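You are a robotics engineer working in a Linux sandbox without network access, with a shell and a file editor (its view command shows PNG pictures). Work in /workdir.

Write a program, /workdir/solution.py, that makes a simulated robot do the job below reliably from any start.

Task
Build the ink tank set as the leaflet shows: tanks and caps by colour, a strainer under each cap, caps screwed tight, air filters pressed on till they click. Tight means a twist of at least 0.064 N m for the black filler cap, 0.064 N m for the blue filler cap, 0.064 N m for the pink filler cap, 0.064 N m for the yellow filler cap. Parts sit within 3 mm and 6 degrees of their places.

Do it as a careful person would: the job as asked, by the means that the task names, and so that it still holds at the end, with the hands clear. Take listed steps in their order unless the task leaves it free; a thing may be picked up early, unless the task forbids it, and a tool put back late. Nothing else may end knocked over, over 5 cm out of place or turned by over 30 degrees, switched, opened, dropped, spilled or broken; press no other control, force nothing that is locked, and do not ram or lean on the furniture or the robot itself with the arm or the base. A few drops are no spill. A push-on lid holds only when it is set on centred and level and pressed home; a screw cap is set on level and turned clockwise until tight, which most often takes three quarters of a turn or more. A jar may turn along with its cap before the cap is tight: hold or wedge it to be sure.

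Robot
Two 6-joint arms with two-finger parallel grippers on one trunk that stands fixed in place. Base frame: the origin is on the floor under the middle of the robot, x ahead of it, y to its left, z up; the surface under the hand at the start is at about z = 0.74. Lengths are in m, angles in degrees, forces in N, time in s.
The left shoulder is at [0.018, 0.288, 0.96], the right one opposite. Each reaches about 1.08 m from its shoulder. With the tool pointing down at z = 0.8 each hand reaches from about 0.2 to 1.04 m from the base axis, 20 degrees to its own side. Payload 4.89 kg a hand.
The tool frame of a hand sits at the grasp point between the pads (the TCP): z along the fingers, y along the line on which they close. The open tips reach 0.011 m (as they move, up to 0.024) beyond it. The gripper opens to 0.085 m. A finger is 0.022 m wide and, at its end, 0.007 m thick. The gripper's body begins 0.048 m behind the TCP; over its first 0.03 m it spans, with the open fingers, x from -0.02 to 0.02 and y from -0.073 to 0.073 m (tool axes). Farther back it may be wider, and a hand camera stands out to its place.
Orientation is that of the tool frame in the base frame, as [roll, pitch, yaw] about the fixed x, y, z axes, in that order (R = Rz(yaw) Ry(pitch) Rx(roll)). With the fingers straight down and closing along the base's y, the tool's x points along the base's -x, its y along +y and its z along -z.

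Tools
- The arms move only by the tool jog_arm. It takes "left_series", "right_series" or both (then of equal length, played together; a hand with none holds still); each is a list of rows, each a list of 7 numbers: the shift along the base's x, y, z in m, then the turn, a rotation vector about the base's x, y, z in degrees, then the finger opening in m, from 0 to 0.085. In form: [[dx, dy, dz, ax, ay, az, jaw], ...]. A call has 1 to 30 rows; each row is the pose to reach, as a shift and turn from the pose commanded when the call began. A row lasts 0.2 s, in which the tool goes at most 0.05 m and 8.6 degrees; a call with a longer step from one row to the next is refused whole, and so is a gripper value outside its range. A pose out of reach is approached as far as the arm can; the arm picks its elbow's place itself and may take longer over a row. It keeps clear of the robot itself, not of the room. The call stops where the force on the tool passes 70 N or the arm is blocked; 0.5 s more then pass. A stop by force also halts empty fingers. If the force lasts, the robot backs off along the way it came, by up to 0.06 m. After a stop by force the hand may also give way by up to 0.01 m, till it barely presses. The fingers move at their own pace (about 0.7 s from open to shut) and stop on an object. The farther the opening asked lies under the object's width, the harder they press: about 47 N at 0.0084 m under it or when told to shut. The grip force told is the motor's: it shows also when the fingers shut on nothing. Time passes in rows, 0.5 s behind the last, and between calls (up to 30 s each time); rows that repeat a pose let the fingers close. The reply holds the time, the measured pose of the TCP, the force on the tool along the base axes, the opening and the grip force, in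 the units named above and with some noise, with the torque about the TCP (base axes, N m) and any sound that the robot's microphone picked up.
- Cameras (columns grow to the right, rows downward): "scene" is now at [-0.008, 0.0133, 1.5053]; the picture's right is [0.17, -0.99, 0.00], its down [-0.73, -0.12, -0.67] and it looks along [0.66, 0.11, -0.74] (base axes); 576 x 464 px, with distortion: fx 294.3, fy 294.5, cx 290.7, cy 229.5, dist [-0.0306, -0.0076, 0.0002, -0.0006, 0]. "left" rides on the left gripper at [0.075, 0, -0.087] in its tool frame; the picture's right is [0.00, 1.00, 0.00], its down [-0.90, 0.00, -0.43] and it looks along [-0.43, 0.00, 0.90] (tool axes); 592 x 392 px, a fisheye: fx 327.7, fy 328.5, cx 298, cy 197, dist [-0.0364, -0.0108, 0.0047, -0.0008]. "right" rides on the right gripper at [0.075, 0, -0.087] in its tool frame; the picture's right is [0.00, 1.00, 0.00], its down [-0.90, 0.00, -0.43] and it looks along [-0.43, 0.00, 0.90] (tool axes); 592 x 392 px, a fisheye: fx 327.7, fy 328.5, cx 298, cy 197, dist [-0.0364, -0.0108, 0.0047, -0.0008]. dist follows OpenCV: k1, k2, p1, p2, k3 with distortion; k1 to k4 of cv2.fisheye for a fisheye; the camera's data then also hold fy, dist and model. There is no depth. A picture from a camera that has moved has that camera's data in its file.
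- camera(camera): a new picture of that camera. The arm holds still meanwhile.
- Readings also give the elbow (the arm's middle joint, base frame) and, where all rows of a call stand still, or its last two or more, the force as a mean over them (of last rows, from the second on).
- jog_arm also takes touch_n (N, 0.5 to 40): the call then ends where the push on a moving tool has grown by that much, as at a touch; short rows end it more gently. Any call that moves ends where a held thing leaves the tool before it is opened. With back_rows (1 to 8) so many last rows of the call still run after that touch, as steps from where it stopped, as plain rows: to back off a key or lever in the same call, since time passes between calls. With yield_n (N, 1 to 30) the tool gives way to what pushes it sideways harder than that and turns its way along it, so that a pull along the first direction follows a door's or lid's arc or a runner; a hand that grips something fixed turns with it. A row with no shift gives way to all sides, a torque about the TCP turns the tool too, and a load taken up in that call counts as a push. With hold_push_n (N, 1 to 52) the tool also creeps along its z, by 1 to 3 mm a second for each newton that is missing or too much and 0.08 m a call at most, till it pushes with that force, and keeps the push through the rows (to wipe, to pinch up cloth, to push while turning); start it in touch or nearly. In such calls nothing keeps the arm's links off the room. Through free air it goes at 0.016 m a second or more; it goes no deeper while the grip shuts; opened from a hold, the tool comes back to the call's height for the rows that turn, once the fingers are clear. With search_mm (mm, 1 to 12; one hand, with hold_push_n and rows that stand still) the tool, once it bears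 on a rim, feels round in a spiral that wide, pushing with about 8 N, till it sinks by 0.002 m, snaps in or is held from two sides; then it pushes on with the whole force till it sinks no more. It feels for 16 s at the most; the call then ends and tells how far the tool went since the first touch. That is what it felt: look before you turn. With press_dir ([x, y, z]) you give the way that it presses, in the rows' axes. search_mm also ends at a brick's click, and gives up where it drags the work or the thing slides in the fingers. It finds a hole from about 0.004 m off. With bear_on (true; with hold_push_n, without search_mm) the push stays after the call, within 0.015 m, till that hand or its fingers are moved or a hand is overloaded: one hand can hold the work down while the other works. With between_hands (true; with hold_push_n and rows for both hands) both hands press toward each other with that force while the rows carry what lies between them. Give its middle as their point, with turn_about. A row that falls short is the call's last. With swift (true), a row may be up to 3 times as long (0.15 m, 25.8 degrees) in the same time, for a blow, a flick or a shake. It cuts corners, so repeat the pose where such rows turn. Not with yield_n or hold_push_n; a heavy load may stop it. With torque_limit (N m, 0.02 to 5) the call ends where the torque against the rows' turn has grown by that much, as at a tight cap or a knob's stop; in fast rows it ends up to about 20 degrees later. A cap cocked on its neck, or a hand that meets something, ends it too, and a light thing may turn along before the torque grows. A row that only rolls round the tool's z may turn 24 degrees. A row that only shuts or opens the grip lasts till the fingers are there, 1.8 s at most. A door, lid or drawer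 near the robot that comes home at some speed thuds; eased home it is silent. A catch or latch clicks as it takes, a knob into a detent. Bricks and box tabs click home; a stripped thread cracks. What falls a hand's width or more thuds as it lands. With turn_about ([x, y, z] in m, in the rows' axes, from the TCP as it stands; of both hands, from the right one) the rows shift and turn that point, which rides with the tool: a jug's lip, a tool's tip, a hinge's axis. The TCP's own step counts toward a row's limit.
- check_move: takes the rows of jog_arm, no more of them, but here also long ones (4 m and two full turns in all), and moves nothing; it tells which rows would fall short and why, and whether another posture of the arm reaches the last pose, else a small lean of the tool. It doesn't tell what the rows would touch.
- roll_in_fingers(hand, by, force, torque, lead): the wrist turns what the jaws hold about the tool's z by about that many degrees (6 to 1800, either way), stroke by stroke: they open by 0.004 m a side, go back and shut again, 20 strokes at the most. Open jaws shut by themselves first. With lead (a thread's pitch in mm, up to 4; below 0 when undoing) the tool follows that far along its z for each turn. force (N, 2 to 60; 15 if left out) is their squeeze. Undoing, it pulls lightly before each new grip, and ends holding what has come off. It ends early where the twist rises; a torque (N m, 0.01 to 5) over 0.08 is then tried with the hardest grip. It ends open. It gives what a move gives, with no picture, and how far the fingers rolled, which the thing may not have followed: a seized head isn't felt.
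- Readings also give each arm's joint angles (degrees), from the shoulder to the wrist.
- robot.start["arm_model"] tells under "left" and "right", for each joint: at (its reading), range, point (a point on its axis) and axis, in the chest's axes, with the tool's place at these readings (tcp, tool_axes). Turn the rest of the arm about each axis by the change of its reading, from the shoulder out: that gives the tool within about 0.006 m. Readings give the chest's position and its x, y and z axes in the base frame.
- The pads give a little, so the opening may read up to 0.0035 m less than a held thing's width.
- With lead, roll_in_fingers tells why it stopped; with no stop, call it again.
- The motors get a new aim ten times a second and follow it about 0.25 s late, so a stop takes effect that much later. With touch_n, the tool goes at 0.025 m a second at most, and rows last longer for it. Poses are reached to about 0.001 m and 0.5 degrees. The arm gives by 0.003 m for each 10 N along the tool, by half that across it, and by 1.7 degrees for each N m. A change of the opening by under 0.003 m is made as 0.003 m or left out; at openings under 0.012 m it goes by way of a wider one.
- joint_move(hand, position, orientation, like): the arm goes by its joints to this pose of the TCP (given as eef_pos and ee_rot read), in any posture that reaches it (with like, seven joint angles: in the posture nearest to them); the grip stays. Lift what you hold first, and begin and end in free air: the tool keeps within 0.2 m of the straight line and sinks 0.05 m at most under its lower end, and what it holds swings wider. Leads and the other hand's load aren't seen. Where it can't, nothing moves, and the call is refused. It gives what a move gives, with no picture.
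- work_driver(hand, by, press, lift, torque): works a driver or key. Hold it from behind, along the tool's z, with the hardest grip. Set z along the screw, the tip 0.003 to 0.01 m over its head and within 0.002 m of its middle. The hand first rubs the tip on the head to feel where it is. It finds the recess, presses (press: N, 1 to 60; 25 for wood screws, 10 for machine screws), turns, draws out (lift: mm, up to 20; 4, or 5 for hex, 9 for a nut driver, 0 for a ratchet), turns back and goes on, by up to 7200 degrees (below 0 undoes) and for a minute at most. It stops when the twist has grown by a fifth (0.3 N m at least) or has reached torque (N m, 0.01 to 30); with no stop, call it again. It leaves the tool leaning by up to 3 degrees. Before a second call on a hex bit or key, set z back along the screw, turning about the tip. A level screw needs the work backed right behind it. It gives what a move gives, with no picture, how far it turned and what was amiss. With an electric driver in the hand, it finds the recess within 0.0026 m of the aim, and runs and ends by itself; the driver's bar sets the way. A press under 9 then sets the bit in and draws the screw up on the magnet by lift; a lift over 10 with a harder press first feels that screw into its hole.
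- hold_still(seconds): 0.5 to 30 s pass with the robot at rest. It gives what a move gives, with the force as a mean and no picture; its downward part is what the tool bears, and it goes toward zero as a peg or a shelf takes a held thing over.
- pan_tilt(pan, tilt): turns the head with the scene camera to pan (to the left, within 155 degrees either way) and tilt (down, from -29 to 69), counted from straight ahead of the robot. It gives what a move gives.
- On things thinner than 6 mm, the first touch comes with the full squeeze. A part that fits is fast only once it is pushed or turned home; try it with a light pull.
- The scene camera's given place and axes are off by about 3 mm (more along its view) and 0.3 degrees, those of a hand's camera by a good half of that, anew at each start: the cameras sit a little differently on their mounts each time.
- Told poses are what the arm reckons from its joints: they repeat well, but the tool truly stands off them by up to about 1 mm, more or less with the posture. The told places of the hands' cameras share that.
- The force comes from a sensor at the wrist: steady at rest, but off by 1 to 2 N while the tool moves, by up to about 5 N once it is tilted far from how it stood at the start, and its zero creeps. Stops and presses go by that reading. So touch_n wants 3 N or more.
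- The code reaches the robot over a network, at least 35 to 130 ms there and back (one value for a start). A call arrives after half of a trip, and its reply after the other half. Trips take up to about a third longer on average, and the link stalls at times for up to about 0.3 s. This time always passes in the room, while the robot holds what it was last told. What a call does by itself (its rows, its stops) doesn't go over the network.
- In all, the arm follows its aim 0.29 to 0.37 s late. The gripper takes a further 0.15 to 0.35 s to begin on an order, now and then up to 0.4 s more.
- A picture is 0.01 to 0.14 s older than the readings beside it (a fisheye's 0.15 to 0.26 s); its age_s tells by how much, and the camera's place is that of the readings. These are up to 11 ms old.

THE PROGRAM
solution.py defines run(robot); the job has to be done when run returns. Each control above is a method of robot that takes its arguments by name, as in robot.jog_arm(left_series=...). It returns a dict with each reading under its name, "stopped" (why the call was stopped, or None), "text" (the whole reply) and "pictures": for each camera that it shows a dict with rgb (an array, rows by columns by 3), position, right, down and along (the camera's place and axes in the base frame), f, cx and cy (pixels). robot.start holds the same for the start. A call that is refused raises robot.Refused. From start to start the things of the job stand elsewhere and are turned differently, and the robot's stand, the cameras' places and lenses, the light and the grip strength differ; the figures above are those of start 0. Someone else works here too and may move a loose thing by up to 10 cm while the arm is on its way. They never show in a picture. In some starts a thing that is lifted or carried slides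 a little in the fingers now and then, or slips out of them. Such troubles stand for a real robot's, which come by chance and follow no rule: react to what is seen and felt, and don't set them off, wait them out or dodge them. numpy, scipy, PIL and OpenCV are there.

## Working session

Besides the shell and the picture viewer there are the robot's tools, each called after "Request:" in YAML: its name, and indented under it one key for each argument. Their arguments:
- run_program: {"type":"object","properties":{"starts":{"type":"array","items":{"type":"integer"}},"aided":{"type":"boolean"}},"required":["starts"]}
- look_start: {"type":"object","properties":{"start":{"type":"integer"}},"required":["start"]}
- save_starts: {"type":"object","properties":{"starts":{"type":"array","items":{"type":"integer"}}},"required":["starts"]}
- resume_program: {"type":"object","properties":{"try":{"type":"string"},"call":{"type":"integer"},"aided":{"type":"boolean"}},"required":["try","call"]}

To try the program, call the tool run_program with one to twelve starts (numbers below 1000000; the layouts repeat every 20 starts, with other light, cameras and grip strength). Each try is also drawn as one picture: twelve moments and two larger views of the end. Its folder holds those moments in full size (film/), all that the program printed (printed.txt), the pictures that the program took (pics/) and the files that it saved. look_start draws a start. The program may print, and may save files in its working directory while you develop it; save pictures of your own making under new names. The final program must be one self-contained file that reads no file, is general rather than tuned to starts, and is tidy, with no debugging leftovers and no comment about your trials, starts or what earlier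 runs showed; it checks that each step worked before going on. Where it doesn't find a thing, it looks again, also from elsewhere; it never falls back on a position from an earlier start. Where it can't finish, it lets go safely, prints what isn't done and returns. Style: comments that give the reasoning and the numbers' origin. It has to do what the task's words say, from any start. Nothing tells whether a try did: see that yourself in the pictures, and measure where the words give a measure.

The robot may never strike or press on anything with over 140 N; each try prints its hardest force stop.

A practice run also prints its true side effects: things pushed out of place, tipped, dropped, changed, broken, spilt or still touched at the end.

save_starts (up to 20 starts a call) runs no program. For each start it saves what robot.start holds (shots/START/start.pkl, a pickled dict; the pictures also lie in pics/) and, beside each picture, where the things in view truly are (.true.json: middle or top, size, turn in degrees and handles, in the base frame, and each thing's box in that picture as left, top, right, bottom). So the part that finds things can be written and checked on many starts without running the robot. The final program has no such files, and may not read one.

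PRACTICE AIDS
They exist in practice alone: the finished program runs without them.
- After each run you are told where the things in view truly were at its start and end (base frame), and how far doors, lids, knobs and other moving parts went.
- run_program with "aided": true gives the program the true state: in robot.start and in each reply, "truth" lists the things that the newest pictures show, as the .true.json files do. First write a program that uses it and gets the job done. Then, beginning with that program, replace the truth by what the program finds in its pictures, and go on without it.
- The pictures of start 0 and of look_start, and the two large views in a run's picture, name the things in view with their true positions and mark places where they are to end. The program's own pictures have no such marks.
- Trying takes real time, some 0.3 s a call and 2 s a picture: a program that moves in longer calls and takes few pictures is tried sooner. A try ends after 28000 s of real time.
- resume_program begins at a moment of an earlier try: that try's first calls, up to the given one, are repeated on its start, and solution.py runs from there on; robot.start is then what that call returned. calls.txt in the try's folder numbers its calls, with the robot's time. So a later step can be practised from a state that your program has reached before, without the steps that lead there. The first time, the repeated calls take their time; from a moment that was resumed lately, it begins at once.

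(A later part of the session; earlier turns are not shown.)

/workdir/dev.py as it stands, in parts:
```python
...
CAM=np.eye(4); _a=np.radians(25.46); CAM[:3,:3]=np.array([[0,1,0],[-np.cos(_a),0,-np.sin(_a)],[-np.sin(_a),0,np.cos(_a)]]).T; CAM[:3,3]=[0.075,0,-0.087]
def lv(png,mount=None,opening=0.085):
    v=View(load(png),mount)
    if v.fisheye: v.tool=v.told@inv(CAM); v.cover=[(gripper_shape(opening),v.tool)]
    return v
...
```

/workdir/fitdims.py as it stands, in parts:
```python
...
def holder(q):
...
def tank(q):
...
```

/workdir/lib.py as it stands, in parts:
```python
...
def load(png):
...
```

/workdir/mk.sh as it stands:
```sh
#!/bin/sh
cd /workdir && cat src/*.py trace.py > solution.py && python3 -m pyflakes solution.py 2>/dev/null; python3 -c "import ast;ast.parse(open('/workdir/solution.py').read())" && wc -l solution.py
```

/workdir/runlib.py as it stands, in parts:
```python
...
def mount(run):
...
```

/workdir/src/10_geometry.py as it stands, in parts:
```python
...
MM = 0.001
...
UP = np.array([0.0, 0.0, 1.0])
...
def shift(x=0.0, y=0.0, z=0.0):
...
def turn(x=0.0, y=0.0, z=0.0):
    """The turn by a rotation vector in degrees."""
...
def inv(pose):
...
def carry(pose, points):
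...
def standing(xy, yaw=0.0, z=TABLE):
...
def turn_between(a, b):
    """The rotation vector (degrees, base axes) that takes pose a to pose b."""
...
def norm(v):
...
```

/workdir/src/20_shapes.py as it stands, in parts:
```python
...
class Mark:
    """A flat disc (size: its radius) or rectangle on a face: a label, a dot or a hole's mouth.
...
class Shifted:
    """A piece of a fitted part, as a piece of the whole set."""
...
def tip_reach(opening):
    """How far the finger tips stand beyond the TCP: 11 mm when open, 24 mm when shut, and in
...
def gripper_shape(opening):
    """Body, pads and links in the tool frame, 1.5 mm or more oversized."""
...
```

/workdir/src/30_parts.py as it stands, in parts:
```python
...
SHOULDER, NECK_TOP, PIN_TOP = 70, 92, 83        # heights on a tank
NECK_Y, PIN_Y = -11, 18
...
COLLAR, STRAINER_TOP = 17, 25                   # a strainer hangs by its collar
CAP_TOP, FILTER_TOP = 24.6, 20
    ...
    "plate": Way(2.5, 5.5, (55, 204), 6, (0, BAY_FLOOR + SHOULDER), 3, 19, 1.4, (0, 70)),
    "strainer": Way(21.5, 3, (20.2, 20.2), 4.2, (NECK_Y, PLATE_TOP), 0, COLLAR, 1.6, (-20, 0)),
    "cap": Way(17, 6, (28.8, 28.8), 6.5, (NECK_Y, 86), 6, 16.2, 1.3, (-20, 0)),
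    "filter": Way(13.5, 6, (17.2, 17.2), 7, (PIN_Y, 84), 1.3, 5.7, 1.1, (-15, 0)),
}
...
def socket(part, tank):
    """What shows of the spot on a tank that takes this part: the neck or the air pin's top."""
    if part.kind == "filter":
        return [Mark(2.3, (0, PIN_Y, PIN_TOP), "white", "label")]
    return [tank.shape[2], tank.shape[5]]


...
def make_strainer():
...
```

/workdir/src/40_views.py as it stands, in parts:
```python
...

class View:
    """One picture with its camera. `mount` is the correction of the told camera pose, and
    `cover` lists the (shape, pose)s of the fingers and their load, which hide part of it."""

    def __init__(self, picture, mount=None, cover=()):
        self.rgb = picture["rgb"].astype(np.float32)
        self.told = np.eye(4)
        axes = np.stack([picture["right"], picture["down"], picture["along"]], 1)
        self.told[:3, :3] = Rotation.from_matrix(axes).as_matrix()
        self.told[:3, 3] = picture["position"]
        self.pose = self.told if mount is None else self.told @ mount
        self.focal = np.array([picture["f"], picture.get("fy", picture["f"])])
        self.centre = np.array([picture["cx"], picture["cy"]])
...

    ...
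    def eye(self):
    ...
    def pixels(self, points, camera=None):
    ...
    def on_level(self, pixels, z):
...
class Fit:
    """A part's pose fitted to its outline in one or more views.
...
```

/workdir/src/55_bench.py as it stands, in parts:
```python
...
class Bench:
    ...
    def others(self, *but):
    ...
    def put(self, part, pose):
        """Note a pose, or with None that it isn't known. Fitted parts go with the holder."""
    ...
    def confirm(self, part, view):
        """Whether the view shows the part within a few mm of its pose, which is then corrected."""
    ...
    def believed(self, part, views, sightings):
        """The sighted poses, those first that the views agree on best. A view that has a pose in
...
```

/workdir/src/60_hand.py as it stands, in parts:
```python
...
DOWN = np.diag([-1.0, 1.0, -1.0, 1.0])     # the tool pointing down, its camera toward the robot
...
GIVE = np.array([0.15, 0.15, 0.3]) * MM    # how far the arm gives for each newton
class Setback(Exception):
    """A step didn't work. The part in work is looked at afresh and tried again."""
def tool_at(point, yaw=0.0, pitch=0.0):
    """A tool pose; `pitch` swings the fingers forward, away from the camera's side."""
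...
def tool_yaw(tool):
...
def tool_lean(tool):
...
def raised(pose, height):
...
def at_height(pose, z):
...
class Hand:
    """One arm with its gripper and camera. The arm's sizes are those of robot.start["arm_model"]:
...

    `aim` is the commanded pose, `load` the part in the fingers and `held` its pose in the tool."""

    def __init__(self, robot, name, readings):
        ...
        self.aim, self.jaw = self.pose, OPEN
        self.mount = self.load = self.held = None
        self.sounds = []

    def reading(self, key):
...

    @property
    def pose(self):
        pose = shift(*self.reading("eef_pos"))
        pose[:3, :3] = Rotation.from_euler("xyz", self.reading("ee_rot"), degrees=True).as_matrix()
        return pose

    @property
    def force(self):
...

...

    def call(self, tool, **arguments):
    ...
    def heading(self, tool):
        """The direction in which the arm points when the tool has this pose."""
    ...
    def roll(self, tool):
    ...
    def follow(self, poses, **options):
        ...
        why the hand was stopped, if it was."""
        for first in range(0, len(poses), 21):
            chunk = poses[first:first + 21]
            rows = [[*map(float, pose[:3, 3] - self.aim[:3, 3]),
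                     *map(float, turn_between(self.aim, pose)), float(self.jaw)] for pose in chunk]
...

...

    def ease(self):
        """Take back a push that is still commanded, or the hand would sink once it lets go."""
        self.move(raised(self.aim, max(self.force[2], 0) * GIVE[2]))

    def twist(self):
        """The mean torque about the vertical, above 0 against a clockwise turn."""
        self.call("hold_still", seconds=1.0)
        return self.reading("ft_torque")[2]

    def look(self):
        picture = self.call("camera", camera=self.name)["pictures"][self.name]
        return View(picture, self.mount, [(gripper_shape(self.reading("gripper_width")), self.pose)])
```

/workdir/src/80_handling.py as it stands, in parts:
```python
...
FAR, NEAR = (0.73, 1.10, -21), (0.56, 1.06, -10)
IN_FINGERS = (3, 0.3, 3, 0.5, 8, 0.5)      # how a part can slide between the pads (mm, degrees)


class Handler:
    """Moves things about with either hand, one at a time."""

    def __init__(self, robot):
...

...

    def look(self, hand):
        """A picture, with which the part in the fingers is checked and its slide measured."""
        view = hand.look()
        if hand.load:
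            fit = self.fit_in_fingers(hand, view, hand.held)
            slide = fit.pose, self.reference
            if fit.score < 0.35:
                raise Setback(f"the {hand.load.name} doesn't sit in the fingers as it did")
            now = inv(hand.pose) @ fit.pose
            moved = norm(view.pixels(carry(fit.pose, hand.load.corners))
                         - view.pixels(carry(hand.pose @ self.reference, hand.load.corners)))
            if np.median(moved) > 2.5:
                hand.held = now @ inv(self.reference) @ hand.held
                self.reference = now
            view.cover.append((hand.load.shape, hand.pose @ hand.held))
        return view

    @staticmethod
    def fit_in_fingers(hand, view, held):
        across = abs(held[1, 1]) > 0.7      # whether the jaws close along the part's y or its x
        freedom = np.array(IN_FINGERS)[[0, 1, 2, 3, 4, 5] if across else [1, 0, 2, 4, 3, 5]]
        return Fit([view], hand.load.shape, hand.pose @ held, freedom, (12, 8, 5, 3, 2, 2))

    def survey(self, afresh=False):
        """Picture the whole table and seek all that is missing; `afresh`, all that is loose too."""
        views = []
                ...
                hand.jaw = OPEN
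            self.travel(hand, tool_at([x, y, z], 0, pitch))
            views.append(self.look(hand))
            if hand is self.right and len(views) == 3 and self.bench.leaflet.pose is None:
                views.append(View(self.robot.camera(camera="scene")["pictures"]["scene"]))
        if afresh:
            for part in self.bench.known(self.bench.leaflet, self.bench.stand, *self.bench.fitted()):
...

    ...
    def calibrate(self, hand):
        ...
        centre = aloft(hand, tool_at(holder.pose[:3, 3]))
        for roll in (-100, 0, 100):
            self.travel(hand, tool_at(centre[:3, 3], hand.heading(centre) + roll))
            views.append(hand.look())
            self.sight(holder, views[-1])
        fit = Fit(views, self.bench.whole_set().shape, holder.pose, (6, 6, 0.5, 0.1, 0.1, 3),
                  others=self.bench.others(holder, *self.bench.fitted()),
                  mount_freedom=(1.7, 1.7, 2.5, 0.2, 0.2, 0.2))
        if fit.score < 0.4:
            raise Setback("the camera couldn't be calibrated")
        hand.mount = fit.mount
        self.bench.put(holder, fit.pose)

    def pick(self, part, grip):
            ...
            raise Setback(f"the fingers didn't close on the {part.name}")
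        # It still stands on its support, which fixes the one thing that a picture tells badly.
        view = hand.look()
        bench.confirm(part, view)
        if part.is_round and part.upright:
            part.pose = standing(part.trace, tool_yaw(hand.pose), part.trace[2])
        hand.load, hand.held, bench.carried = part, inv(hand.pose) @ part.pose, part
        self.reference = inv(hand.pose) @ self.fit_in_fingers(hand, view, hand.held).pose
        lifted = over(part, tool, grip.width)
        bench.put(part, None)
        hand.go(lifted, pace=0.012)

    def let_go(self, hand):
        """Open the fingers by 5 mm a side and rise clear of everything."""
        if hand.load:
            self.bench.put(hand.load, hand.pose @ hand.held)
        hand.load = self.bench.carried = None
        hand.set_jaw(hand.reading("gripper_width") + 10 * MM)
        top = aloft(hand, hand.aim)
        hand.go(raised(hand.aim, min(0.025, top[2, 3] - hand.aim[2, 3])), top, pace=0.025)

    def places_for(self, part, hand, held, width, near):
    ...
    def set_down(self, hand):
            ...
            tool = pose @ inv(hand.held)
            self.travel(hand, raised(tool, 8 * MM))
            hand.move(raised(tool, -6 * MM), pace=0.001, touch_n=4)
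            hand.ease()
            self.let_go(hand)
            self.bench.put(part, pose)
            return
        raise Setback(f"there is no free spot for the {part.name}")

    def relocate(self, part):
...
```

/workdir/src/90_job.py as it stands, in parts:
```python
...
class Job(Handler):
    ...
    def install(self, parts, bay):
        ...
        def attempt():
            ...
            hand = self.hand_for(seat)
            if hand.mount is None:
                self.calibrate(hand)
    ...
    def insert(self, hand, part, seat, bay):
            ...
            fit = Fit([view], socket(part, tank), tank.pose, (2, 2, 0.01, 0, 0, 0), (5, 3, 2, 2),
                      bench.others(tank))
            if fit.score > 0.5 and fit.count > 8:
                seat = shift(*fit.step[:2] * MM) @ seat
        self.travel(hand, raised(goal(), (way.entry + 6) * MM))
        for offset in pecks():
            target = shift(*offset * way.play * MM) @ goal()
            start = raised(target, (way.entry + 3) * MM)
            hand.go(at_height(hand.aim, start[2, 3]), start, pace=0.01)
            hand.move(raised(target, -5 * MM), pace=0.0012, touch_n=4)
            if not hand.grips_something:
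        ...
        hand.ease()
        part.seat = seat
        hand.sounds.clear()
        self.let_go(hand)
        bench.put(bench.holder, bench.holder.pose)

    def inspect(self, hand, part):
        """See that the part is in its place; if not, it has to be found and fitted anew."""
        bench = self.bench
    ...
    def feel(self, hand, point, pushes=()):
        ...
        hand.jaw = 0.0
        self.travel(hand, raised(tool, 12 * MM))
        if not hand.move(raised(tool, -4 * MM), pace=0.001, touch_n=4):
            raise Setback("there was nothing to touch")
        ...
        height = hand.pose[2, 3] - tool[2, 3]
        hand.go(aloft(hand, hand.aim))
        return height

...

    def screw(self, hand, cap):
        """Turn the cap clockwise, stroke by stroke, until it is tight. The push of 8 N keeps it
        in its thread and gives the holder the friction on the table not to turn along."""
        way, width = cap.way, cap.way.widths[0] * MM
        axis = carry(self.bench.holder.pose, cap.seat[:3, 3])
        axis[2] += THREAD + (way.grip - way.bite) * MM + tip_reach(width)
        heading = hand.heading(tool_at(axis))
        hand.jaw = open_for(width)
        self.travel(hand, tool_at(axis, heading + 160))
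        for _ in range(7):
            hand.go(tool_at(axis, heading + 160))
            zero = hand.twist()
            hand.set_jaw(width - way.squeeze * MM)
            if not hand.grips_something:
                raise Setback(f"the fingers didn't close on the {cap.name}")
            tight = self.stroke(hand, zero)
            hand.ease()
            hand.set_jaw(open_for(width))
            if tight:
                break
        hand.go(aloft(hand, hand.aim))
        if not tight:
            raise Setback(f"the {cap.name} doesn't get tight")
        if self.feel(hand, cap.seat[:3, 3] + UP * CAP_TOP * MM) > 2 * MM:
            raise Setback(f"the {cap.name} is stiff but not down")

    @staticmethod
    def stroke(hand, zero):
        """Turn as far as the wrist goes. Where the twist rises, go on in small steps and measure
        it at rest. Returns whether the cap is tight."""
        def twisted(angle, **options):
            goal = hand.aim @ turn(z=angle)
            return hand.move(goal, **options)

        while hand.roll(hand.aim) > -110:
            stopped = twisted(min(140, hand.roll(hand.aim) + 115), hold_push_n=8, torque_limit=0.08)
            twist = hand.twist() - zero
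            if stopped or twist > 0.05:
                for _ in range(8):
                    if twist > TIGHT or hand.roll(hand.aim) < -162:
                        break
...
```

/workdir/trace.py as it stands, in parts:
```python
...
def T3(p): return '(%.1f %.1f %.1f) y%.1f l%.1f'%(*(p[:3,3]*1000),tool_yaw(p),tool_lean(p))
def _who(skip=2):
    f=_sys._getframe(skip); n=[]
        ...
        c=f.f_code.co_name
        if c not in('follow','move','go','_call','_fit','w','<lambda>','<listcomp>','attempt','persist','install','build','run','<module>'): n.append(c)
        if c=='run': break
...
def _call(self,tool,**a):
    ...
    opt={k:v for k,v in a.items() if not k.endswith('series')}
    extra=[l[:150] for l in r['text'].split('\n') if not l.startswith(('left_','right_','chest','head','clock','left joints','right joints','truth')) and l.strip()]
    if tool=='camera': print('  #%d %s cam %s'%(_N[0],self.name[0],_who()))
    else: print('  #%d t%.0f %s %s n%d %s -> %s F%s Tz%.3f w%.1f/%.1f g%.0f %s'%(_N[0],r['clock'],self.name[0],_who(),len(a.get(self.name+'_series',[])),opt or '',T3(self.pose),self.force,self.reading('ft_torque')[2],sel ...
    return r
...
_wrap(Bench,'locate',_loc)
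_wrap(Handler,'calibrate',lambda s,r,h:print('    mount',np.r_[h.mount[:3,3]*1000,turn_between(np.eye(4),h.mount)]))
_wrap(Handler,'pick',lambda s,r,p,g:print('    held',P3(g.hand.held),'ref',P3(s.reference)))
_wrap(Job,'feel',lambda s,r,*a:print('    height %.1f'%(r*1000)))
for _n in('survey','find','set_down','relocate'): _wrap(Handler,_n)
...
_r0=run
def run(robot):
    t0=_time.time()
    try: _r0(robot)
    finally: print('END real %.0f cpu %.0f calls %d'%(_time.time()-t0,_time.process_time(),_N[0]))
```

```bash
cd /workdir && awk '/install \[.air filter., 0/{f=1} /install \[.air filter., 2/{f=0} f' runs/012_start0/printed.txt | cut -c1-170; tail -3 runs/012_start0/printed.txt
```

```text
>> install ['air filter', 0] cpu 52
>> pick ['air filter', ''] cpu 52
  #535 t1087 l travel<pick<fetch n6  -> (648.9 -71.5 891.9) y-30.0 l0.2 F[ 0.4  0.8 -0.3] Tz0.000 w28.8/29.2 g0 
  #536 t1092 l travel<pick<fetch n21 {'touch_n': 6} -> (649.6 -71.7 793.1) y-29.9 l0.2 F[-0.1  0.  -0.6] Tz-0.020 w28.8/29.2 g0 
  #537 l cam look<pick<fetch
    fit confirm<sight<pick 0.96/79 [ 2.29  2.5  -0.04 -0.01 -0.02  0.  ] (651.9 -69.1 740.0) y0.0 l0.0
  #538 t1093 l pick<fetch n1  -> (651.7 -68.6 793.1) y-29.9 l0.2 F[-0.7  0.9  0.4] Tz0.000 w28.8/29.2 g0 
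  #539 t1095 l pick<fetch n6 {'touch_n': 5} -> (651.9 -68.6 771.4) y-29.9 l0.2 F[-0.5  0.2  0.5] Tz-0.010 w28.8/29.2 g0 
  #540 t1098 l set_jaw<pick<fetch n3  -> (651.9 -68.6 771.4) y-29.9 l0.2 F[-0.2  0.5  0.7] Tz-0.010 w17.3/10.2 g28 
  #541 l cam look<pick<fetch
    fit confirm<pick<fetch 0.99/67 [ 0.62  1.07 -0.04 -0.01 -0.01  0.  ] (652.5 -68.1 739.9) y0.0 l0.0
    fit fit_in_fingers<pick<fetch 0.99/68 [ 1.   -0.03 -1.43 -0.06  0.28  0.  ] (653.4 -68.6 738.5) y-29.9 l0.3
  #542 t1099 l pick<fetch n2  -> (651.9 -69.3 793.0) y-29.9 l0.2 F[ 0.   0.2 -0.9] Tz-0.010 w17.3/10.2 g28 
    held (-0.4 0.8 31.5) y180.0 l179.8 ref (-1.4 0.7 32.9) y180.0 l179.9
>> insert ['left', 'air filter', '', 0] cpu 52
  #543 t1102 l travel<view_set<insert n12  -> (708.5 237.4 899.8) y5.9 l0.1 F[ 0.6 -0.1  0.2] Tz0.000 w17.3/10.2 g28 
  #544 l cam look<look<view_set
    fit fit_in_fingers<look<view_set 0.82/66 [ 0.58  0.26 -0.37 -0.16 -0.49 -0.  ] (709.4 238.5 868.0) y5.9 l0.8
    fit confirm<sight<view_set 0.72/1034 [ 0.31 -0.36 -0.22 -0.07 -0.31 -0.1 ] (683.9 157.2 739.8) y-84.2 l0.3
    fit insert 0.85/20 [-0.08  0.44  0.    0.    0.    0.  ] (676.4 234.9 748.0) y-84.2 l0.0
  #545 t1104 l travel<insert n2  -> (694.5 236.1 899.8) y5.8 l0.1 F[0.9 0.7 0.3] Tz-0.010 w17.3/10.2 g28 
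  #546 t1106 l travel<insert n8 {'touch_n': 6} -> (694.3 235.9 868.5) y5.8 l0.1 F[0.4 0.2 0.6] Tz0.010 w17.3/10.2 g27 
  #547 t1108 l insert n2  -> (694.5 236.1 865.8) y5.8 l0.3 F[-0.4  0.6  0.6] Tz0.010 w17.3/10.2 g27 
  #548 t1110 l insert n12 {'touch_n': 4} -> (694.3 235.9 856.5) y5.8 l0.4 F[-0.7  0.2  1.5] Tz-0.010 w17.3/10.2 g28 ["stopped in row 12 (left hand): the force on the tool
  #549 t1112 l ease<insert n1  -> (694.3 235.9 856.5) y5.8 l0.4 F[-0.9  0.3  1.3] Tz-0.010 w17.3/10.2 g27 
  #550 t1113 l set_jaw<let_go<insert n3  -> (694.4 235.9 856.5) y5.8 l0.4 F[-0.7  0.1  0.3] Tz-0.010 w27.2/27.3 g0 
  #551 t1115 l let_go<insert n3  -> (694.2 235.8 892.0) y5.8 l0.3 F[-0.8  0.5 -0.3] Tz-0.020 w27.2/27.3 g0 
>> feel ['left', '', ''] cpu 53
  #552 t1116 l travel<feel<click n2  -> (693.9 236.8 891.8) y5.8 l0.2 F[-0.5  0.4 -0.4] Tz-0.010 w0.0/0.0 g36 
  #553 t1118 l travel<feel<click n4 {'touch_n': 6} -> (694.1 236.6 880.6) y5.8 l0.2 F[-0.3  1.   0.3] Tz-0.010 w0.0/0.0 g35 
  #554 t1122 l feel<click n17 {'touch_n': 4} -> (694.4 236.4 869.7) y5.8 l0.2 F[-0.3 -0.2  1.3] Tz0.000 w0.0/0.0 g36 ["stopped in row 15 (left hand): the force on the too
  #555 t1124 l feel<click n5 {'hold_push_n': 18} -> (694.9 236.1 868.8) y5.8 l0.4 F[-2.1  0.6 18.7] Tz0.010 w0.0/0.0 g37 
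  #556 t1125 l feel<click n5 {'hold_push_n': 28} -> (695.2 236.2 867.7) y5.8 l0.5 F[-3.5  0.9 26.5] Tz0.010 w0.0/0.0 g37 ['heard: snap']
  #557 t1126 l feel<click n1  -> (694.1 236.6 886.8) y5.8 l0.1 F[-0.7 -0.5 -0.3] Tz-0.030 w0.0/0.0 g35 
    height -0.3
>> inspect ['left', 'air filter'] cpu 53
  #558 t1128 l travel<view_set<inspect n4  -> (714.6 238.9 892.2) y5.8 l0.1 F[-0.9 -0.2 -0.4] Tz0.000 w0.0/0.0 g36 
  #559 l cam look<look<view_set
    fit confirm<sight<view_set 0.73/1052 [-0.15  0.09 -0.4  -0.21 -0.21 -0.02] (684.0 157.3 739.6) y-84.2 l0.3
    fit inspect 0.96/72 [-0.27 -0.28  0.01 -0.01  0.11  0.  ] (694.2 237.1 824.0) y-84.2 l0.1
>> install ['air filter', 1] cpu 53
>> pick ['air filter', ''] cpu 53
  #560 t1132 l travel<pick<fetch n8  -> (786.3 63.7 892.5) y-44.9 l0.3 F[-0.3 -0.7  0.9] Tz0.000 w28.8/29.2 g0 
  #561 t1137 l travel<pick<fetch n21 {'touch_n': 6} -> (786.2 63.6 793.6) y-44.8 l0.3 F[ 0.5  0.9 -0.2] Tz-0.010 w28.8/29.2 g0 
  #562 l cam look<pick<fetch
    fit confirm<sight<pick 0.95/78 [-0.05  5.32 -0.03 -0.02 -0.01  0.  ] (786.3 68.8 740.0) y0.0 l0.0
  #563 t1138 l pick<fetch n1  -> (786.3 68.8 793.3) y-44.8 l0.2 F[-0.2 -0.2 -0.1] Tz-0.020 w28.8/29.2 g0 
  #564 t1140 l pick<fetch n6 {'touch_n': 5} -> (786.5 68.9 771.9) y-45.3 l0.4 F[-1.1  0.2  0. ] Tz-0.010 w28.8/29.2 g0 
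  #565 t1142 l set_jaw<pick<fetch n3  -> (786.5 68.9 771.9) y-45.3 l0.4 F[-1.3  0.1 -0.4] Tz0.000 w17.3/10.2 g28 
  #566 l cam look<pick<fetch
    fit confirm<pick<fetch 0.93/68 [ 0.23  0.85 -0.04 -0.02 -0.01  0.  ] (786.5 69.7 739.9) y0.0 l0.0
    fit fit_in_fingers<pick<fetch 0.94/67 [ 1.06 -0.04 -1.46 -0.01  0.18  0.  ] (787.2 68.9 738.5) y-45.3 l0.2
  #567 t1144 l pick<fetch n2  -> (786.3 69.0 793.5) y-44.8 l0.4 F[-0.4  0.  -0.7] Tz-0.010 w17.3/10.2 g28 
    held (0.4 0.7 32.0) y180.0 l179.6 ref (-0.7 0.6 33.4) y180.0 l179.8
>> insert ['left', 'air filter', '', 1] cpu 53
  #568 t1147 l travel<view_set<insert n12  -> (714.4 185.9 899.9) y5.7 l0.3 F[0.4 0.5 0.2] Tz-0.010 w17.3/10.2 g28 
  #569 l cam look<look<view_set
    fit fit_in_fingers<look<view_set 0.73/66 [ 1.16  0.37 -0.22 -0.24  0.    0.  ] (715.0 186.8 867.7) y5.7 l0.4
    fit confirm<sight<view_set 0.76/1100 [ 0.01  0.1  -0.39 -0.17 -0.13  0.02] (684.1 157.3 739.6) y-84.2 l0.2
    fit insert 0.95/20 [0.09 0.39 0.   0.   0.   0.  ] (681.9 183.1 748.0) y-84.2 l0.0
  #570 t1148 l travel<insert n2  -> (700.7 184.8 899.7) y5.7 l0.3 F[-0.2  0.6 -0.3] Tz0.010 w17.3/10.2 g28 
  #571 t1151 l travel<insert n8 {'touch_n': 6} -> (700.0 184.5 869.5) y5.6 l0.3 F[-0.3 -0.1  0.2] Tz0.000 w17.3/10.2 g28 
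  #572 t1152 l insert n2  -> (700.1 184.5 866.4) y5.6 l0.3 F[-0.2 -0.5  0.6] Tz0.010 w17.3/10.2 g28 
  #573 t1154 l insert n12 {'touch_n': 4} -> (700.2 184.8 863.0) y5.6 l0.3 F[-0.4  0.   1. ] Tz0.000 w17.3/10.2 g28 ["stopped in row 7 (left hand): the force on the tool c
  #574 t1155 l insert n2  -> (699.3 184.5 865.5) y6.2 l0.7 F[ 0.5 -0.2 -0.8] Tz-0.020 w17.3/10.2 g28 
  #575 t1158 l insert n12 {'touch_n': 4} -> (699.7 184.4 857.1) y6.1 l0.7 F[-0.2  0.4  0.8] Tz-0.010 w17.3/10.2 g28 ["stopped in row 12 (left hand): the force on the tool
  #576 t1159 l ease<insert n1  -> (699.7 184.4 857.1) y6.1 l0.7 F[-0.4  0.2  0.4] Tz-0.010 w17.3/10.2 g28 
  #577 t1161 l set_jaw<let_go<insert n3  -> (699.6 184.4 857.1) y6.1 l0.3 F[-0.1  0.4 -0.5] Tz-0.010 w27.2/27.3 g0 
  #578 t1162 l let_go<insert n3  -> (699.4 184.4 892.0) y6.1 l0.3 F[-0.2  0.  -0.1] Tz-0.010 w27.2/27.3 g0 
>> feel ['left', '', ''] cpu 54
  #579 t1164 l travel<feel<click n2  -> (698.9 185.1 892.4) y5.6 l0.1 F[0.  0.4 0. ] Tz-0.020 w0.0/0.0 g36 
  #580 t1166 l travel<feel<click n4 {'touch_n': 6} -> (698.8 184.8 879.5) y5.6 l0.0 F[-0.9  0.5  0.2] Tz0.000 w0.0/0.0 g36 
  #581 t1169 l feel<click n16 {'touch_n': 4} -> (699.2 184.8 869.4) y5.6 l0.1 F[-0.2  0.3  1.4] Tz-0.010 w0.0/0.0 g36 ["stopped in row 15 (left hand): the force on the to
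  #582 t1171 l feel<click n5 {'hold_push_n': 18} -> (699.2 184.7 867.8) y5.7 l0.4 F[-1.5  0.  16.9] Tz0.010 w0.0/0.0 g37 ['heard: snap']
  #583 t1172 l feel<click n1  -> (698.7 184.7 889.0) y5.6 l0.1 F[-0.9  0.   0.1] Tz-0.020 w0.0/0.0 g36 
    height -0.2
>> inspect ['left', 'air filter'] cpu 54
  #584 t1174 l travel<view_set<inspect n4  -> (718.3 187.0 892.5) y6.2 l0.1 F[-0.6  0.6 -0.2] Tz-0.020 w0.0/0.0 g36 
  #585 l cam look<look<view_set
    fit confirm<sight<view_set 0.75/1094 [-0.27  0.15 -0.22 -0.33 -0.12 -0.  ] (684.2 157.6 739.8) y-84.2 l0.4
    fit inspect 0.95/75 [-0.35  0.55 -0.08 -0.14  0.13  0.  ] (699.6 185.5 823.9) y-84.2 l0.2
  #655 t1311 l withdraw n15  -> (469.9 599.8 1080.2) y0.2 l0.3 F[ 0.4  0.5 -0.1] Tz0.000 w0.0/0.0 g35 
  #656 t1312 r withdraw n2  -> (469.8 -599.6 1080.1) y-0.1 l0.2 F[-0.2 -1.   0.1] Tz0.010 w28.1/27.6 g0 
END real 1686 cpu 57 calls 656
```

```bash
cd /workdir && export OMP_NUM_THREADS=1 OPENBLAS_NUM_THREADS=1 && cp -r src src_012 && python3 - <<'E'
from dev import *
import pickle,glob
for d in sorted(glob.glob('shots/*/start.pkl'),key=lambda s:int(s.split('/')[1]))[:20]:
    s=pickle.load(open(d,'rb')); o=[]
    for n in ('left','right'):
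        h=Hand(None,n,s); v=View(s['pictures'][n]); M=inv(CAM)@inv(h.pose)@v.told
        o.append('%s %s f%.0f'%(M[:3,3]*1000,turn_between(np.eye(4),M),v.focal[0]))
    print(d.split('/')[1],*o, s['chest position'] if 'chest position' in s else '')
print([k for k in s])
E
```

```text
0 [ 0.84 -0.27 -0.94] [ 0.09  0.03 -0.02] f328 [-0.03 -0.4   0.37] [0.01 0.01 0.01] f328 [0.0001, 0.0, 0.9601]
1 [-1.1   0.57 -0.73] [ 0.02 -0.11 -0.  ] f328 [ 0.43 -0.3   0.63] [-0.04 -0.08  0.03] f328 [-0.0, 0.0001, 0.96]
2 [ 0.9   1.07 -0.38] [-0.09  0.07  0.03] f328 [-0.   -0.93  0.33] [-0.04  0.02  0.11] f328 [-0.0001, -0.0002, 0.9601]
3 [-0.73  0.22 -0.45] [-0.08 -0.02 -0.04] f328 [-0.03  0.23  0.22] [-0.05  0.03 -0.04] f328 [-0.0, -0.0002, 0.96]
4 [ 0.1   1.03 -0.06] [ 0.04 -0.02 -0.08] f328 [ 0.33 -0.3   0.41] [ 0.04  0.05 -0.06] f328 [0.0001, 0.0001, 0.96]
5 [-1.    0.76 -0.19] [ 0.02 -0.06 -0.02] f328 [ 0.   -0.13  0.27] [ 0.01 -0.08 -0.02] f328 [0.0, 0.0001, 0.9601]
6 [ 0.02  1.47 -0.07] [ 0.05 -0.03 -0.02] f328 [ 0.17 -0.28  0.23] [0.01 0.03 0.02] f328 [-0.0001, 0.0001, 0.9599]
7 [-0.88  0.73 -0.5 ] [-0.06  0.06 -0.02] f328 [ 0.5  -0.39  0.59] [-0.03 -0.   -0.01] f328 [0.0001, 0.0, 0.96]
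8 [-0.42 -0.83 -1.28] [0.06 0.09 0.02] f328 [-0.   -0.12  0.72] [0.06 0.05 0.05] f328 [-0.0, -0.0002, 0.96]
9 [-0.6   1.29 -0.16] [-0.06  0.01  0.03] f328 [ 0.45 -0.17  0.36] [-0.08 -0.04  0.03] f328 [-0.0001, -0.0001, 0.9599]
10 [-0.73 -0.47 -1.11] [-0.06 -0.   -0.02] f328 [-0.1  -0.13  0.05] [-0.   -0.01  0.07] f328 [-0.0001, -0.0, 0.9601]
11 [ 1.4  -0.11 -0.94] [-0.03 -0.1  -0.03] f328 [-0.2  -0.35  0.5 ] [-0.05 -0.04 -0.01] f328 [0.0001, 0.0, 0.96]
12 [-0.78  0.53 -0.41] [-0.06 -0.01 -0.05] f328 [ 0.25 -0.04  0.09] [-0.04 -0.03  0.02] f328 [-0.0001, 0.0001, 0.96]
13 [-1.    0.48 -0.55] [ 0.03 -0.02 -0.03] f328 [0.07 0.01 0.67] [ 0.02  0.05 -0.06] f328 [-0.0, 0.0001, 0.9599]
14 [ 1.2   0.16 -0.81] [-0.05  0.14  0.1 ] f328 [-0.33 -0.49  0.1 ] [-0.08  0.14  0.05] f328 [0.0, -0.0001, 0.9599]
15 [ 0.7   0.16 -0.81] [-0.   -0.05  0.03] f328 [-0.28 -0.35  0.5 ] [-0.03 -0.   -0.08] f328 [-0.0001, 0.0, 0.96]
16 [-0.9  -0.06 -0.58] [-0.08  0.06 -0.11] f328 [-0.   -0.08  0.4 ] [-0.09  0.08 -0.05] f328 [-0.0001, -0.0, 0.9601]
17 [-0.1   0.88 -0.1 ] [ 0.04 -0.    0.01] f328 [ 0.37 -0.18  0.14] [ 0.06 -0.03  0.  ] f328 [-0.0, 0.0001, 0.9601]
18 [-0.37  1.34 -0.03] [-0.01  0.13 -0.03] f328 [ 0.5  -0.4   0.14] [-0.03  0.05  0.02] f328 [-0.0, 0.0001, 0.9599]
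19 [ 0.3  -0.64 -0.97] [-0.05  0.03  0.07] f328 [-0.3  -0.13  0.05] [-0.05  0.09  0.04] f328 [-0.0, -0.0001, 0.9601]
['stopped', 'text', 'clock', 'left_eef_pos', 'left_ee_rot', 'left_contact_force', 'left_ft_torque', 'left_gripper_width', 'left_grasp_force', 'left_joint angles', 'left_elbow', 'right_eef_pos', 'right_ee_rot', 'right_contact_force', 'right_ft_torque', 'right_gripper_width', 'right_grasp_force', 'right_joint angles', 'right_elbow', 'chest position', 'chest axes', 'head pan, tilt', 'pictures', 'arm_model']
```

```bash
cd /workdir && python3 - <<'E'
import re
def sub(f,a,b,n=1):
    s=open(f).read(); assert s.count(a)>=1,(f,a); assert n==0 or s.count(a)==n,(f,a,s.count(a)); open(f,'w').write(s.replace(a,b))
V='src/40_views.py'
sub(V,'''class View:
    """One picture with its camera. `mount` is the correction of the told camera pose, and
    `cover` lists the (shape, pose)s of the fingers and their load, which hide part of it."""

    def __init__(self, picture, mount=None, cover=()):
        self.rgb = picture["rgb"].astype(np.float32)
        self.told = np.eye(4)
        axes = np.stack([picture["right"], picture["down"], picture["along"]], 1)
        self.told[:3, :3] = Rotation.from_matrix(axes).as_matrix()
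        self.told[:3, 3] = picture["position"]
        self.pose = self.told if mount is None else self.told @ mount
''','''def told_pose(picture):
    pose = shift(*picture["position"])
    axes = np.stack([picture["right"], picture["down"], picture["along"]], 1)
    pose[:3, :3] = Rotation.from_matrix(axes).as_matrix()
    return pose


class View:
    """One picture with its camera's pose. `cover` lists the (shape, pose)s of the fingers and
    their load, which hide part of it."""

    def __init__(self, picture, pose, cover=()):
        self.rgb = picture["rgb"].astype(np.float32)
        self.pose = pose
''')
P='src/30_parts.py'
sub(P,'''    """What shows of the spot on a tank that takes this part: the neck or the air pin's top."""
    if part.kind == "filter":
        return [Mark(2.3, (0, PIN_Y, PIN_TOP), "white", "label")]
    return [tank.shape[2], tank.shape[5]]
''','''    """What this part first has to pass on its tank: the air pin, the neck or the strainer's head."""
    if part.kind == "filter":
        return [Mark(2.3, (0, PIN_Y, PIN_TOP), "white", "label")]
    if part.kind == "strainer":
        return [tank.shape[2], tank.shape[5]]
    head, _, mouth = make_strainer().shape
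    return [Shifted(piece, np.array([0, NECK_Y, NECK_TOP - COLLAR]) * MM) for piece in (head, mouth)]
''')
sub(P,'COLLAR, 1.6, (-20, 0))','COLLAR, 1.6, (-10, 0))')
sub(P,'1.3, (-20, 0))','1.3, (-16, 0))')
sub(P,'1.1, (-15, 0))','1.1, (-3, 0))')
H='src/60_hand.py'
sub(H,'''    `aim` is the commanded pose, `load` the part in the fingers and `held` its pose in the tool."""''',
'''    `aim` is the commanded pose and `load` the part in the fingers. `held` and `mount` are the
    poses of that part and of the camera in the tool's frame."""''')
sub(H,'''        self.mount = self.load = self.held = None
''','''        self.mount = self.load = self.held = None
        self.calibrated = False
''')
sub(H,'''        for first in range(0, len(poses), 21):
            chunk = poses[first:first + 21]
''','''        while poses:
            count = sum(1 for _ in itertools.takewhile(
                lambda pose: norm(turn_between(self.aim, pose)) < 150, poses[:29]))
            chunk, poses = poses[:count + 1], poses[count + 1:]
''')
sub(H,'''    def ease(self):
        """Take back a push that is still commanded, or the hand would sink once it lets go."""
        self.move(raised(self.aim, max(self.force[2], 0) * GIVE[2]))

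    def twist(self):
        """The mean torque about the vertical, above 0 against a clockwise turn."""
        self.call("hold_still", seconds=1.0)
        return self.reading("ft_torque")[2]

    def look(self):
        picture = self.call("camera", camera=self.name)["pictures"][self.name]
        return View(picture, self.mount, [(gripper_shape(self.reading("gripper_width")), self.pose)])
''','''    def spin(self, angle, step=22, **options):
        """Roll the tool clockwise, by `step` degrees a row at most."""
        angles = np.linspace(0, angle, int(abs(angle) / step) + 2)[1:]
        return self.follow([self.aim @ turn(z=angle) for angle in angles], **options)

    def ease(self):
        """Take back a push that is still commanded, or the hand would sink once it lets go."""
        if self.force[2] > 2.5:
            self.move(raised(self.aim, self.force[2] * GIVE[2]))

    def look(self):
        picture = self.call("camera", camera=self.name)["pictures"][self.name]
        if self.mount is None:
            self.mount = inv(self.pose) @ told_pose(picture)
        fingers = gripper_shape(self.reading("gripper_width"))
        return View(picture, self.pose @ self.mount, [(fingers, self.pose)])
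''')
sub(H,'''    @property
    def grips_something(self):''','''    @property
    def twist(self):
        """The torque about the vertical, above 0 against a clockwise turn."""
        return self.reading("ft_torque")[2]

    @property
    def grips_something(self):''')
G='src/80_handling.py'
s=open(G).read()
a=s.index('    def look(self, hand):'); b=s.index('    def survey(')
s=s[:a]+'''    def look(self, hand):
        """A picture, in which the part in the fingers is measured in case it has slid. A single
        picture tells its distance badly, so only a clear change since the grip is believed."""
        view = hand.look()
        if hand.load:
            fit = self.fit_in_fingers(hand, view, self.reference)
            if fit.score < 0.5:
                fit = max([fit] + [self.fit_in_fingers(hand, view, slide @ self.reference)
                                   for slide in slides(hand.load.way.bite * MM)],
                          key=lambda other: other.score - 0.15 * (other is not fit))
            then, now = (view.pixels(carry(pose, hand.load.corners))
                         for pose in (hand.pose @ self.reference, fit.pose))
            if fit.score > 0.4 and np.median(norm(now - then)) > 1.5:
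                slide = inv(hand.pose) @ fit.pose @ inv(self.reference)
                hand.held, self.reference = slide @ hand.held, slide @ self.reference
            view.cover.append((hand.load.shape, hand.pose @ hand.held))
        return view

    @staticmethod
    def fit_in_fingers(hand, view, held):
        across = abs(held[1, 1]) > 0.7      # whether the jaws close along the part's y or its x
        freedom = np.array(IN_FINGERS)[[0, 1, 2, 3, 4, 5] if across else [1, 0, 2, 4, 3, 5]]
        return Fit([view], hand.load.shape, hand.pose @ held, freedom, (12, 8, 5, 3, 2, 2))

'''+s[b:]
s=s.replace('''

class Handler:''','''

def slides(bite):
    """Larger moves of a part between the pads, in the tool's frame: along them and about them."""
    pads = shift(z=tip_reach(0) - bite)
    return [shift(x * MM, 0, z * MM) @ pads @ turn(y=tilt) @ inv(pads)
            for (x, z), tilt in itertools.product(((0, 0), (0, 6), (-6, 0), (6, 0)), (0, -15, 15))]


class Handler:''')
open(G,'w').write(s)
sub(G,'IN_FINGERS = (3, 0.3, 3, 0.5, 8, 0.5)','IN_FINGERS = (3, 0.6, 3, 0.5, 8, 0.5)')
sub(G,'''            self.travel(hand, tool_at([x, y, z], 0, pitch))
''','''            self.travel(hand, aloft(hand, tool_at([x, y, z], 0, pitch)))
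''')
sub(G,'''                views.append(View(self.robot.camera(camera="scene")["pictures"]["scene"]))
''','''                picture = self.robot.camera(camera="scene")["pictures"]["scene"]
                views.append(View(picture, told_pose(picture)))
''')
sub(G,'''        hand.mount = fit.mount
''','''        hand.mount, hand.calibrated = hand.mount @ fit.mount, True
''')
sub(G,'mount_freedom=(1.7, 1.7, 2.5, 0.2, 0.2, 0.2)','mount_freedom=(2, 2, 2.5, 0.2, 0.2, 0.2)')
sub(G,'''        for roll in (-100, 0, 100):
            self.travel(hand, tool_at(centre[:3, 3], hand.heading(centre) + roll))
            views.append(hand.look())
''','''        for roll in (-100, 0, 100):
            if views:
                hand.spin(hand.roll(hand.aim) - roll)
                hand.go(hand.aim, rest=1)
            else:
                self.travel(hand, tool_at(centre[:3, 3], hand.heading(centre) + roll))
            views.append(hand.look())
''')
sub(G,'''        # It still stands on its support, which fixes the one thing that a picture tells badly.
        view = hand.look()
        bench.confirm(part, view)
        if part.is_round and part.upright:
            part.pose = standing(part.trace, tool_yaw(hand.pose), part.trace[2])
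        hand.load, hand.held, bench.carried = part, inv(hand.pose) @ part.pose, part
        self.reference = inv(hand.pose) @ self.fit_in_fingers(hand, view, hand.held).pose
        lifted''','''        if part.is_round and part.upright:
            part.pose = standing(part.trace, tool_yaw(hand.pose), part.trace[2])
        hand.load, hand.held, bench.carried = part, inv(hand.pose) @ part.pose, part
        hand.held[1, 3] -= carry(hand.held, UP * part.way.grip * MM)[1]     # the jaws centre it
        # The picture gives the line of sight to it, and its support the place on that line.
        view = hand.look()
        fit = self.fit_in_fingers(hand, view, hand.held)
        self.reference = hand.held
        if fit.score > 0.4:
            middle = part.corners.mean(0)
            spot = view.on_level([view.pixels(carry(fit.pose, middle))], carry(part.pose, middle)[2])
            self.reference = inv(hand.pose) @ fit.pose
            hand.held = shift(*carry(inv(hand.pose), spot[0]) - carry(hand.held, middle)) @ hand.held
            if not part.is_round:
                hand.held = hand.held @ turn(*fit.step[3:] * np.abs(part.pose[2, :3]))
        lifted''')
sub(G,'''        """Open the fingers by 5 mm a side and rise clear of everything."""
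        if hand.load:
            self.bench.put(hand.load, hand.pose @ hand.held)
        hand.load = self.bench.carried = None
        hand.set_jaw(hand.reading("gripper_width") + 10 * MM)
        top = aloft(hand, hand.aim)
        hand.go(raised(hand.aim, min(0.025, top[2, 3] - hand.aim[2, 3])), top, pace=0.025)
''','''        if hand.load:
            self.bench.put(hand.load, hand.pose @ hand.held)
        hand.load = self.bench.carried = None
        hand.ease()
        hand.set_jaw(open_for(hand.reading("gripper_width")))

    def rise(self, hand):
        hand.go(aloft(hand, hand.aim), pace=0.025)
''')
sub(G,'''            self.travel(hand, raised(tool, 8 * MM))
            hand.move(raised(tool, -6 * MM), pace=0.001, touch_n=4)
            hand.ease()
            self.let_go(hand)
            self.bench.put(part, pose)
''','''            self.travel(hand, raised(tool, 10 * MM))
            hand.move(raised(tool, -8 * MM), pace=0.0012, touch_n=4)
            self.let_go(hand)
            self.bench.put(part, pose)
            self.rise(hand)
''')
J='src/90_job.py'
sub(J,'''                self.let_go(hand)
                if part:
                    self.bench.put(part, None)
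''','''                self.let_go(hand)
                if part:
                    self.bench.put(part, None)
                self.rise(hand)
''')
sub(J,'if hand.mount is None:','if not hand.calibrated:')
sub(J,'''                      bench.others(tank))
''','''                      bench.others(tank, *bench.strainers))
''')
sub(J,'''        self.travel(hand, raised(goal(), (way.entry + 6) * MM))
        for offset in pecks():
            target = shift(*offset * way.play * MM) @ goal()
            start = raised(target, (way.entry + 3) * MM)
            hand.go(at_height(hand.aim, start[2, 3]), start, pace=0.01)
''','''        if tool_lean(goal()) > 8:
            raise Setback(f"the {part.name} has turned in the fingers")
        self.travel(hand, raised(goal(), (way.entry + 4) * MM))
        for offset in pecks():
            target = shift(*offset * way.play * MM) @ goal()
            if offset.any():
                start = raised(target, (way.entry + 3) * MM)
                hand.go(at_height(hand.aim, start[2, 3]), start, pace=0.01, rest=1)
''')
sub(J,'''        hand.ease()
        part.seat = seat
        hand.sounds.clear()
        self.let_go(hand)
        bench.put(bench.holder, bench.holder.pose)
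''','''        part.seat = seat
        hand.sounds.clear()
        self.let_go(hand)
        bench.put(bench.holder, bench.holder.pose)
        if part.kind != "cap":
            self.rise(hand)
''')
sub(J,'''        self.travel(hand, raised(tool, 12 * MM))
        if not hand.move(raised(tool, -4 * MM), pace=0.001, touch_n=4):''','''        self.travel(hand, raised(tool, 10 * MM))
        if not hand.move(raised(tool, -4 * MM), pace=0.0012, touch_n=4):''')
sub(J,'''        hand.go(aloft(hand, hand.aim))
        return height''','''        self.rise(hand)
        return height''')
s=open(J).read()
a=s.index('    def screw(self'); b=s.index('\n\ndef run(robot)')
s=s[:a]+'''    def screw(self, hand, cap):
        """Turn the cap clockwise, stroke by stroke, until it is tight; briskly only while it is
        known to be far from down."""
        way, width = cap.way, cap.way.widths[0] * MM
        axis = carry(self.bench.holder.pose, cap.seat[:3, 3])
        axis[2] += THREAD + (way.grip - way.bite) * MM + tip_reach(width)
        just_set_on = norm(hand.aim[:3, 3] - axis) < 10 * MM
        hand.jaw = open_for(width)
        if not just_set_on:
            self.travel(hand, tool_at(axis, hand.heading(tool_at(axis))))
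        for count in range(7):
            hand.spin(hand.roll(hand.aim) - 158)
            hand.go(tool_at(axis, tool_yaw(hand.aim)))
            zero = hand.twist
            hand.set_jaw(width - way.squeeze * MM)
            if not hand.grips_something:
                raise Setback(f"the fingers didn't close on the {cap.name}")
            tight = self.stroke(hand, zero, 18 if just_set_on and count < 2 else 8)
            self.let_go(hand)
            if tight:
                break
        self.rise(hand)
        if not tight:
            raise Setback(f"the {cap.name} doesn't get tight")
        if self.feel(hand, cap.seat[:3, 3] + UP * CAP_TOP * MM) > 2 * MM:
            raise Setback(f"the {cap.name} is stiff but not down")

    @staticmethod
    def stroke(hand, zero, step):
        """Turn as far as the wrist goes. The push keeps the cap in its thread and gives the holder
        the friction on the table not to turn along. Where the twist rises, go on in small steps
        and measure it at rest. Returns whether the cap is tight."""
        while hand.roll(hand.aim) > -110:
            stopped = hand.spin(hand.roll(hand.aim) + 115, step, hold_push_n=8, torque_limit=0.08)
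            if stopped or hand.twist - zero > 0.05:
                twists = []
                while len(twists) < 10 and hand.roll(hand.aim) > -162 and hand.twist - zero < TIGHT:
                    hand.spin(4, hold_push_n=12)
                    twists.append(hand.twist - zero)
                if hand.twist - zero > TIGHT or np.mean(twists[-3:] or [0]) > SNUG:
                    return True
        return False
'''+s[b:]
open(J,'w').write(s)
T='trace.py'
sub(T,"print('  #%d t%.0f %s","print('  #%d r%.0f t%.0f %s")
sub(T,"%(_N[0],r['clock'],","%(_N[0],_time.time()-_T0,r['clock'],")
sub(T,"print('  #%d %s cam %s'%(_N[0],self.name[0],_who()))","print('  #%d %s cam %s r%.0f'%(_N[0],self.name[0],_who(),_time.time()-_T0))")
sub(T,"_N=[0];","_N=[0]; _T0=_time.time();")
sub(T,"np.r_[h.mount[:3,3]*1000,turn_between(np.eye(4),h.mount)]","np.round(h.mount[:3].ravel(),5).tolist()")
sub(T,"extra=[l[:150] for","extra=[l[:28] if 'as much as was asked' in l else l[:150] for")
sub(T,"P3(g.hand.held),'ref',P3(s.reference)","H3(g.hand.held),'ref',H3(s.reference)")
sub(T,"def _who(","def H3(p): return '(%.1f %.1f %.1f) %s'%(*(p[:3,3]*1000),turn_between(DOWN,p).round(1))\ndef _who(")
sub(T,"_wrap(Job,'feel'","""_l0=Handler.look
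def _look(self,hand):
    b=hand.held; v=_l0(self,hand)
    if hand.load and hand.held is not b: print('    SLIDE',hand.load.name,H3(b),'->',H3(hand.held))
    return v
Handler.look=_look
_wrap(Job,'feel'""")
sub(T,"'_call','_fit',","'_call','_fit','_look',")
sub('dev.py',"    v=View(load(png),mount)\n","    p=load(png); v=View(p,told_pose(p) if mount is None else told_pose(p)@mount); v.told=told_pose(p)\n")
E
./mk.sh
```

```text
1730 solution.py
```

```bash
cd /workdir && cat > solution.py <<'E'
import time, numpy as np
def run(robot):
    print('wall',time.time()%10000)
    def tr(name,f):
        t=time.time()
        try: r=f(); print(name,'real %.2f'%(time.time()-t),r.get('clock'),r.get('left_ee_rot'),r.get('left_joint angles'),r.get('stopped'))
        except robot.Refused as e: print(name,'refused',e)
    tr('hold10',lambda:robot.hold_still(seconds=10))
    tr('hold1',lambda:robot.hold_still(seconds=1))
    tr('cam',lambda:robot.camera(camera='left'))
    tr('roll140',lambda:robot.jog_arm(left_series=[[0,0,0,0,0,20*k,0.085] for k in range(1,7)]))
    tr('roll-260 unwrapped',lambda:robot.jog_arm(left_series=[[0,0,0,0,0,-20*k,0.085] for k in range(1,14)]))
    w=lambda a:(a+180)%360-180
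    tr('roll+260 wrapped',lambda:robot.jog_arm(left_series=[[0,0,0,0,0,w(20*k),0.085] for k in range(1,14)]))
    tr('roll with shift',lambda:robot.jog_arm(left_series=[[0.0005*k,0,0.001*k,0.3*k,0,-20*k,0.085] for k in range(1,4)]))
    tr('roll with long shift',lambda:robot.jog_arm(left_series=[[0.03*k,0,0,0,0,-20*k,0.085] for k in range(1,4)]))
    tr('30 rows',lambda:robot.jog_arm(left_series=[[0,0.002*k,0,0,0,0,0.085] for k in range(1,31)]))
    print('wall',time.time()%10000)
E
```

```text
(no output)
```

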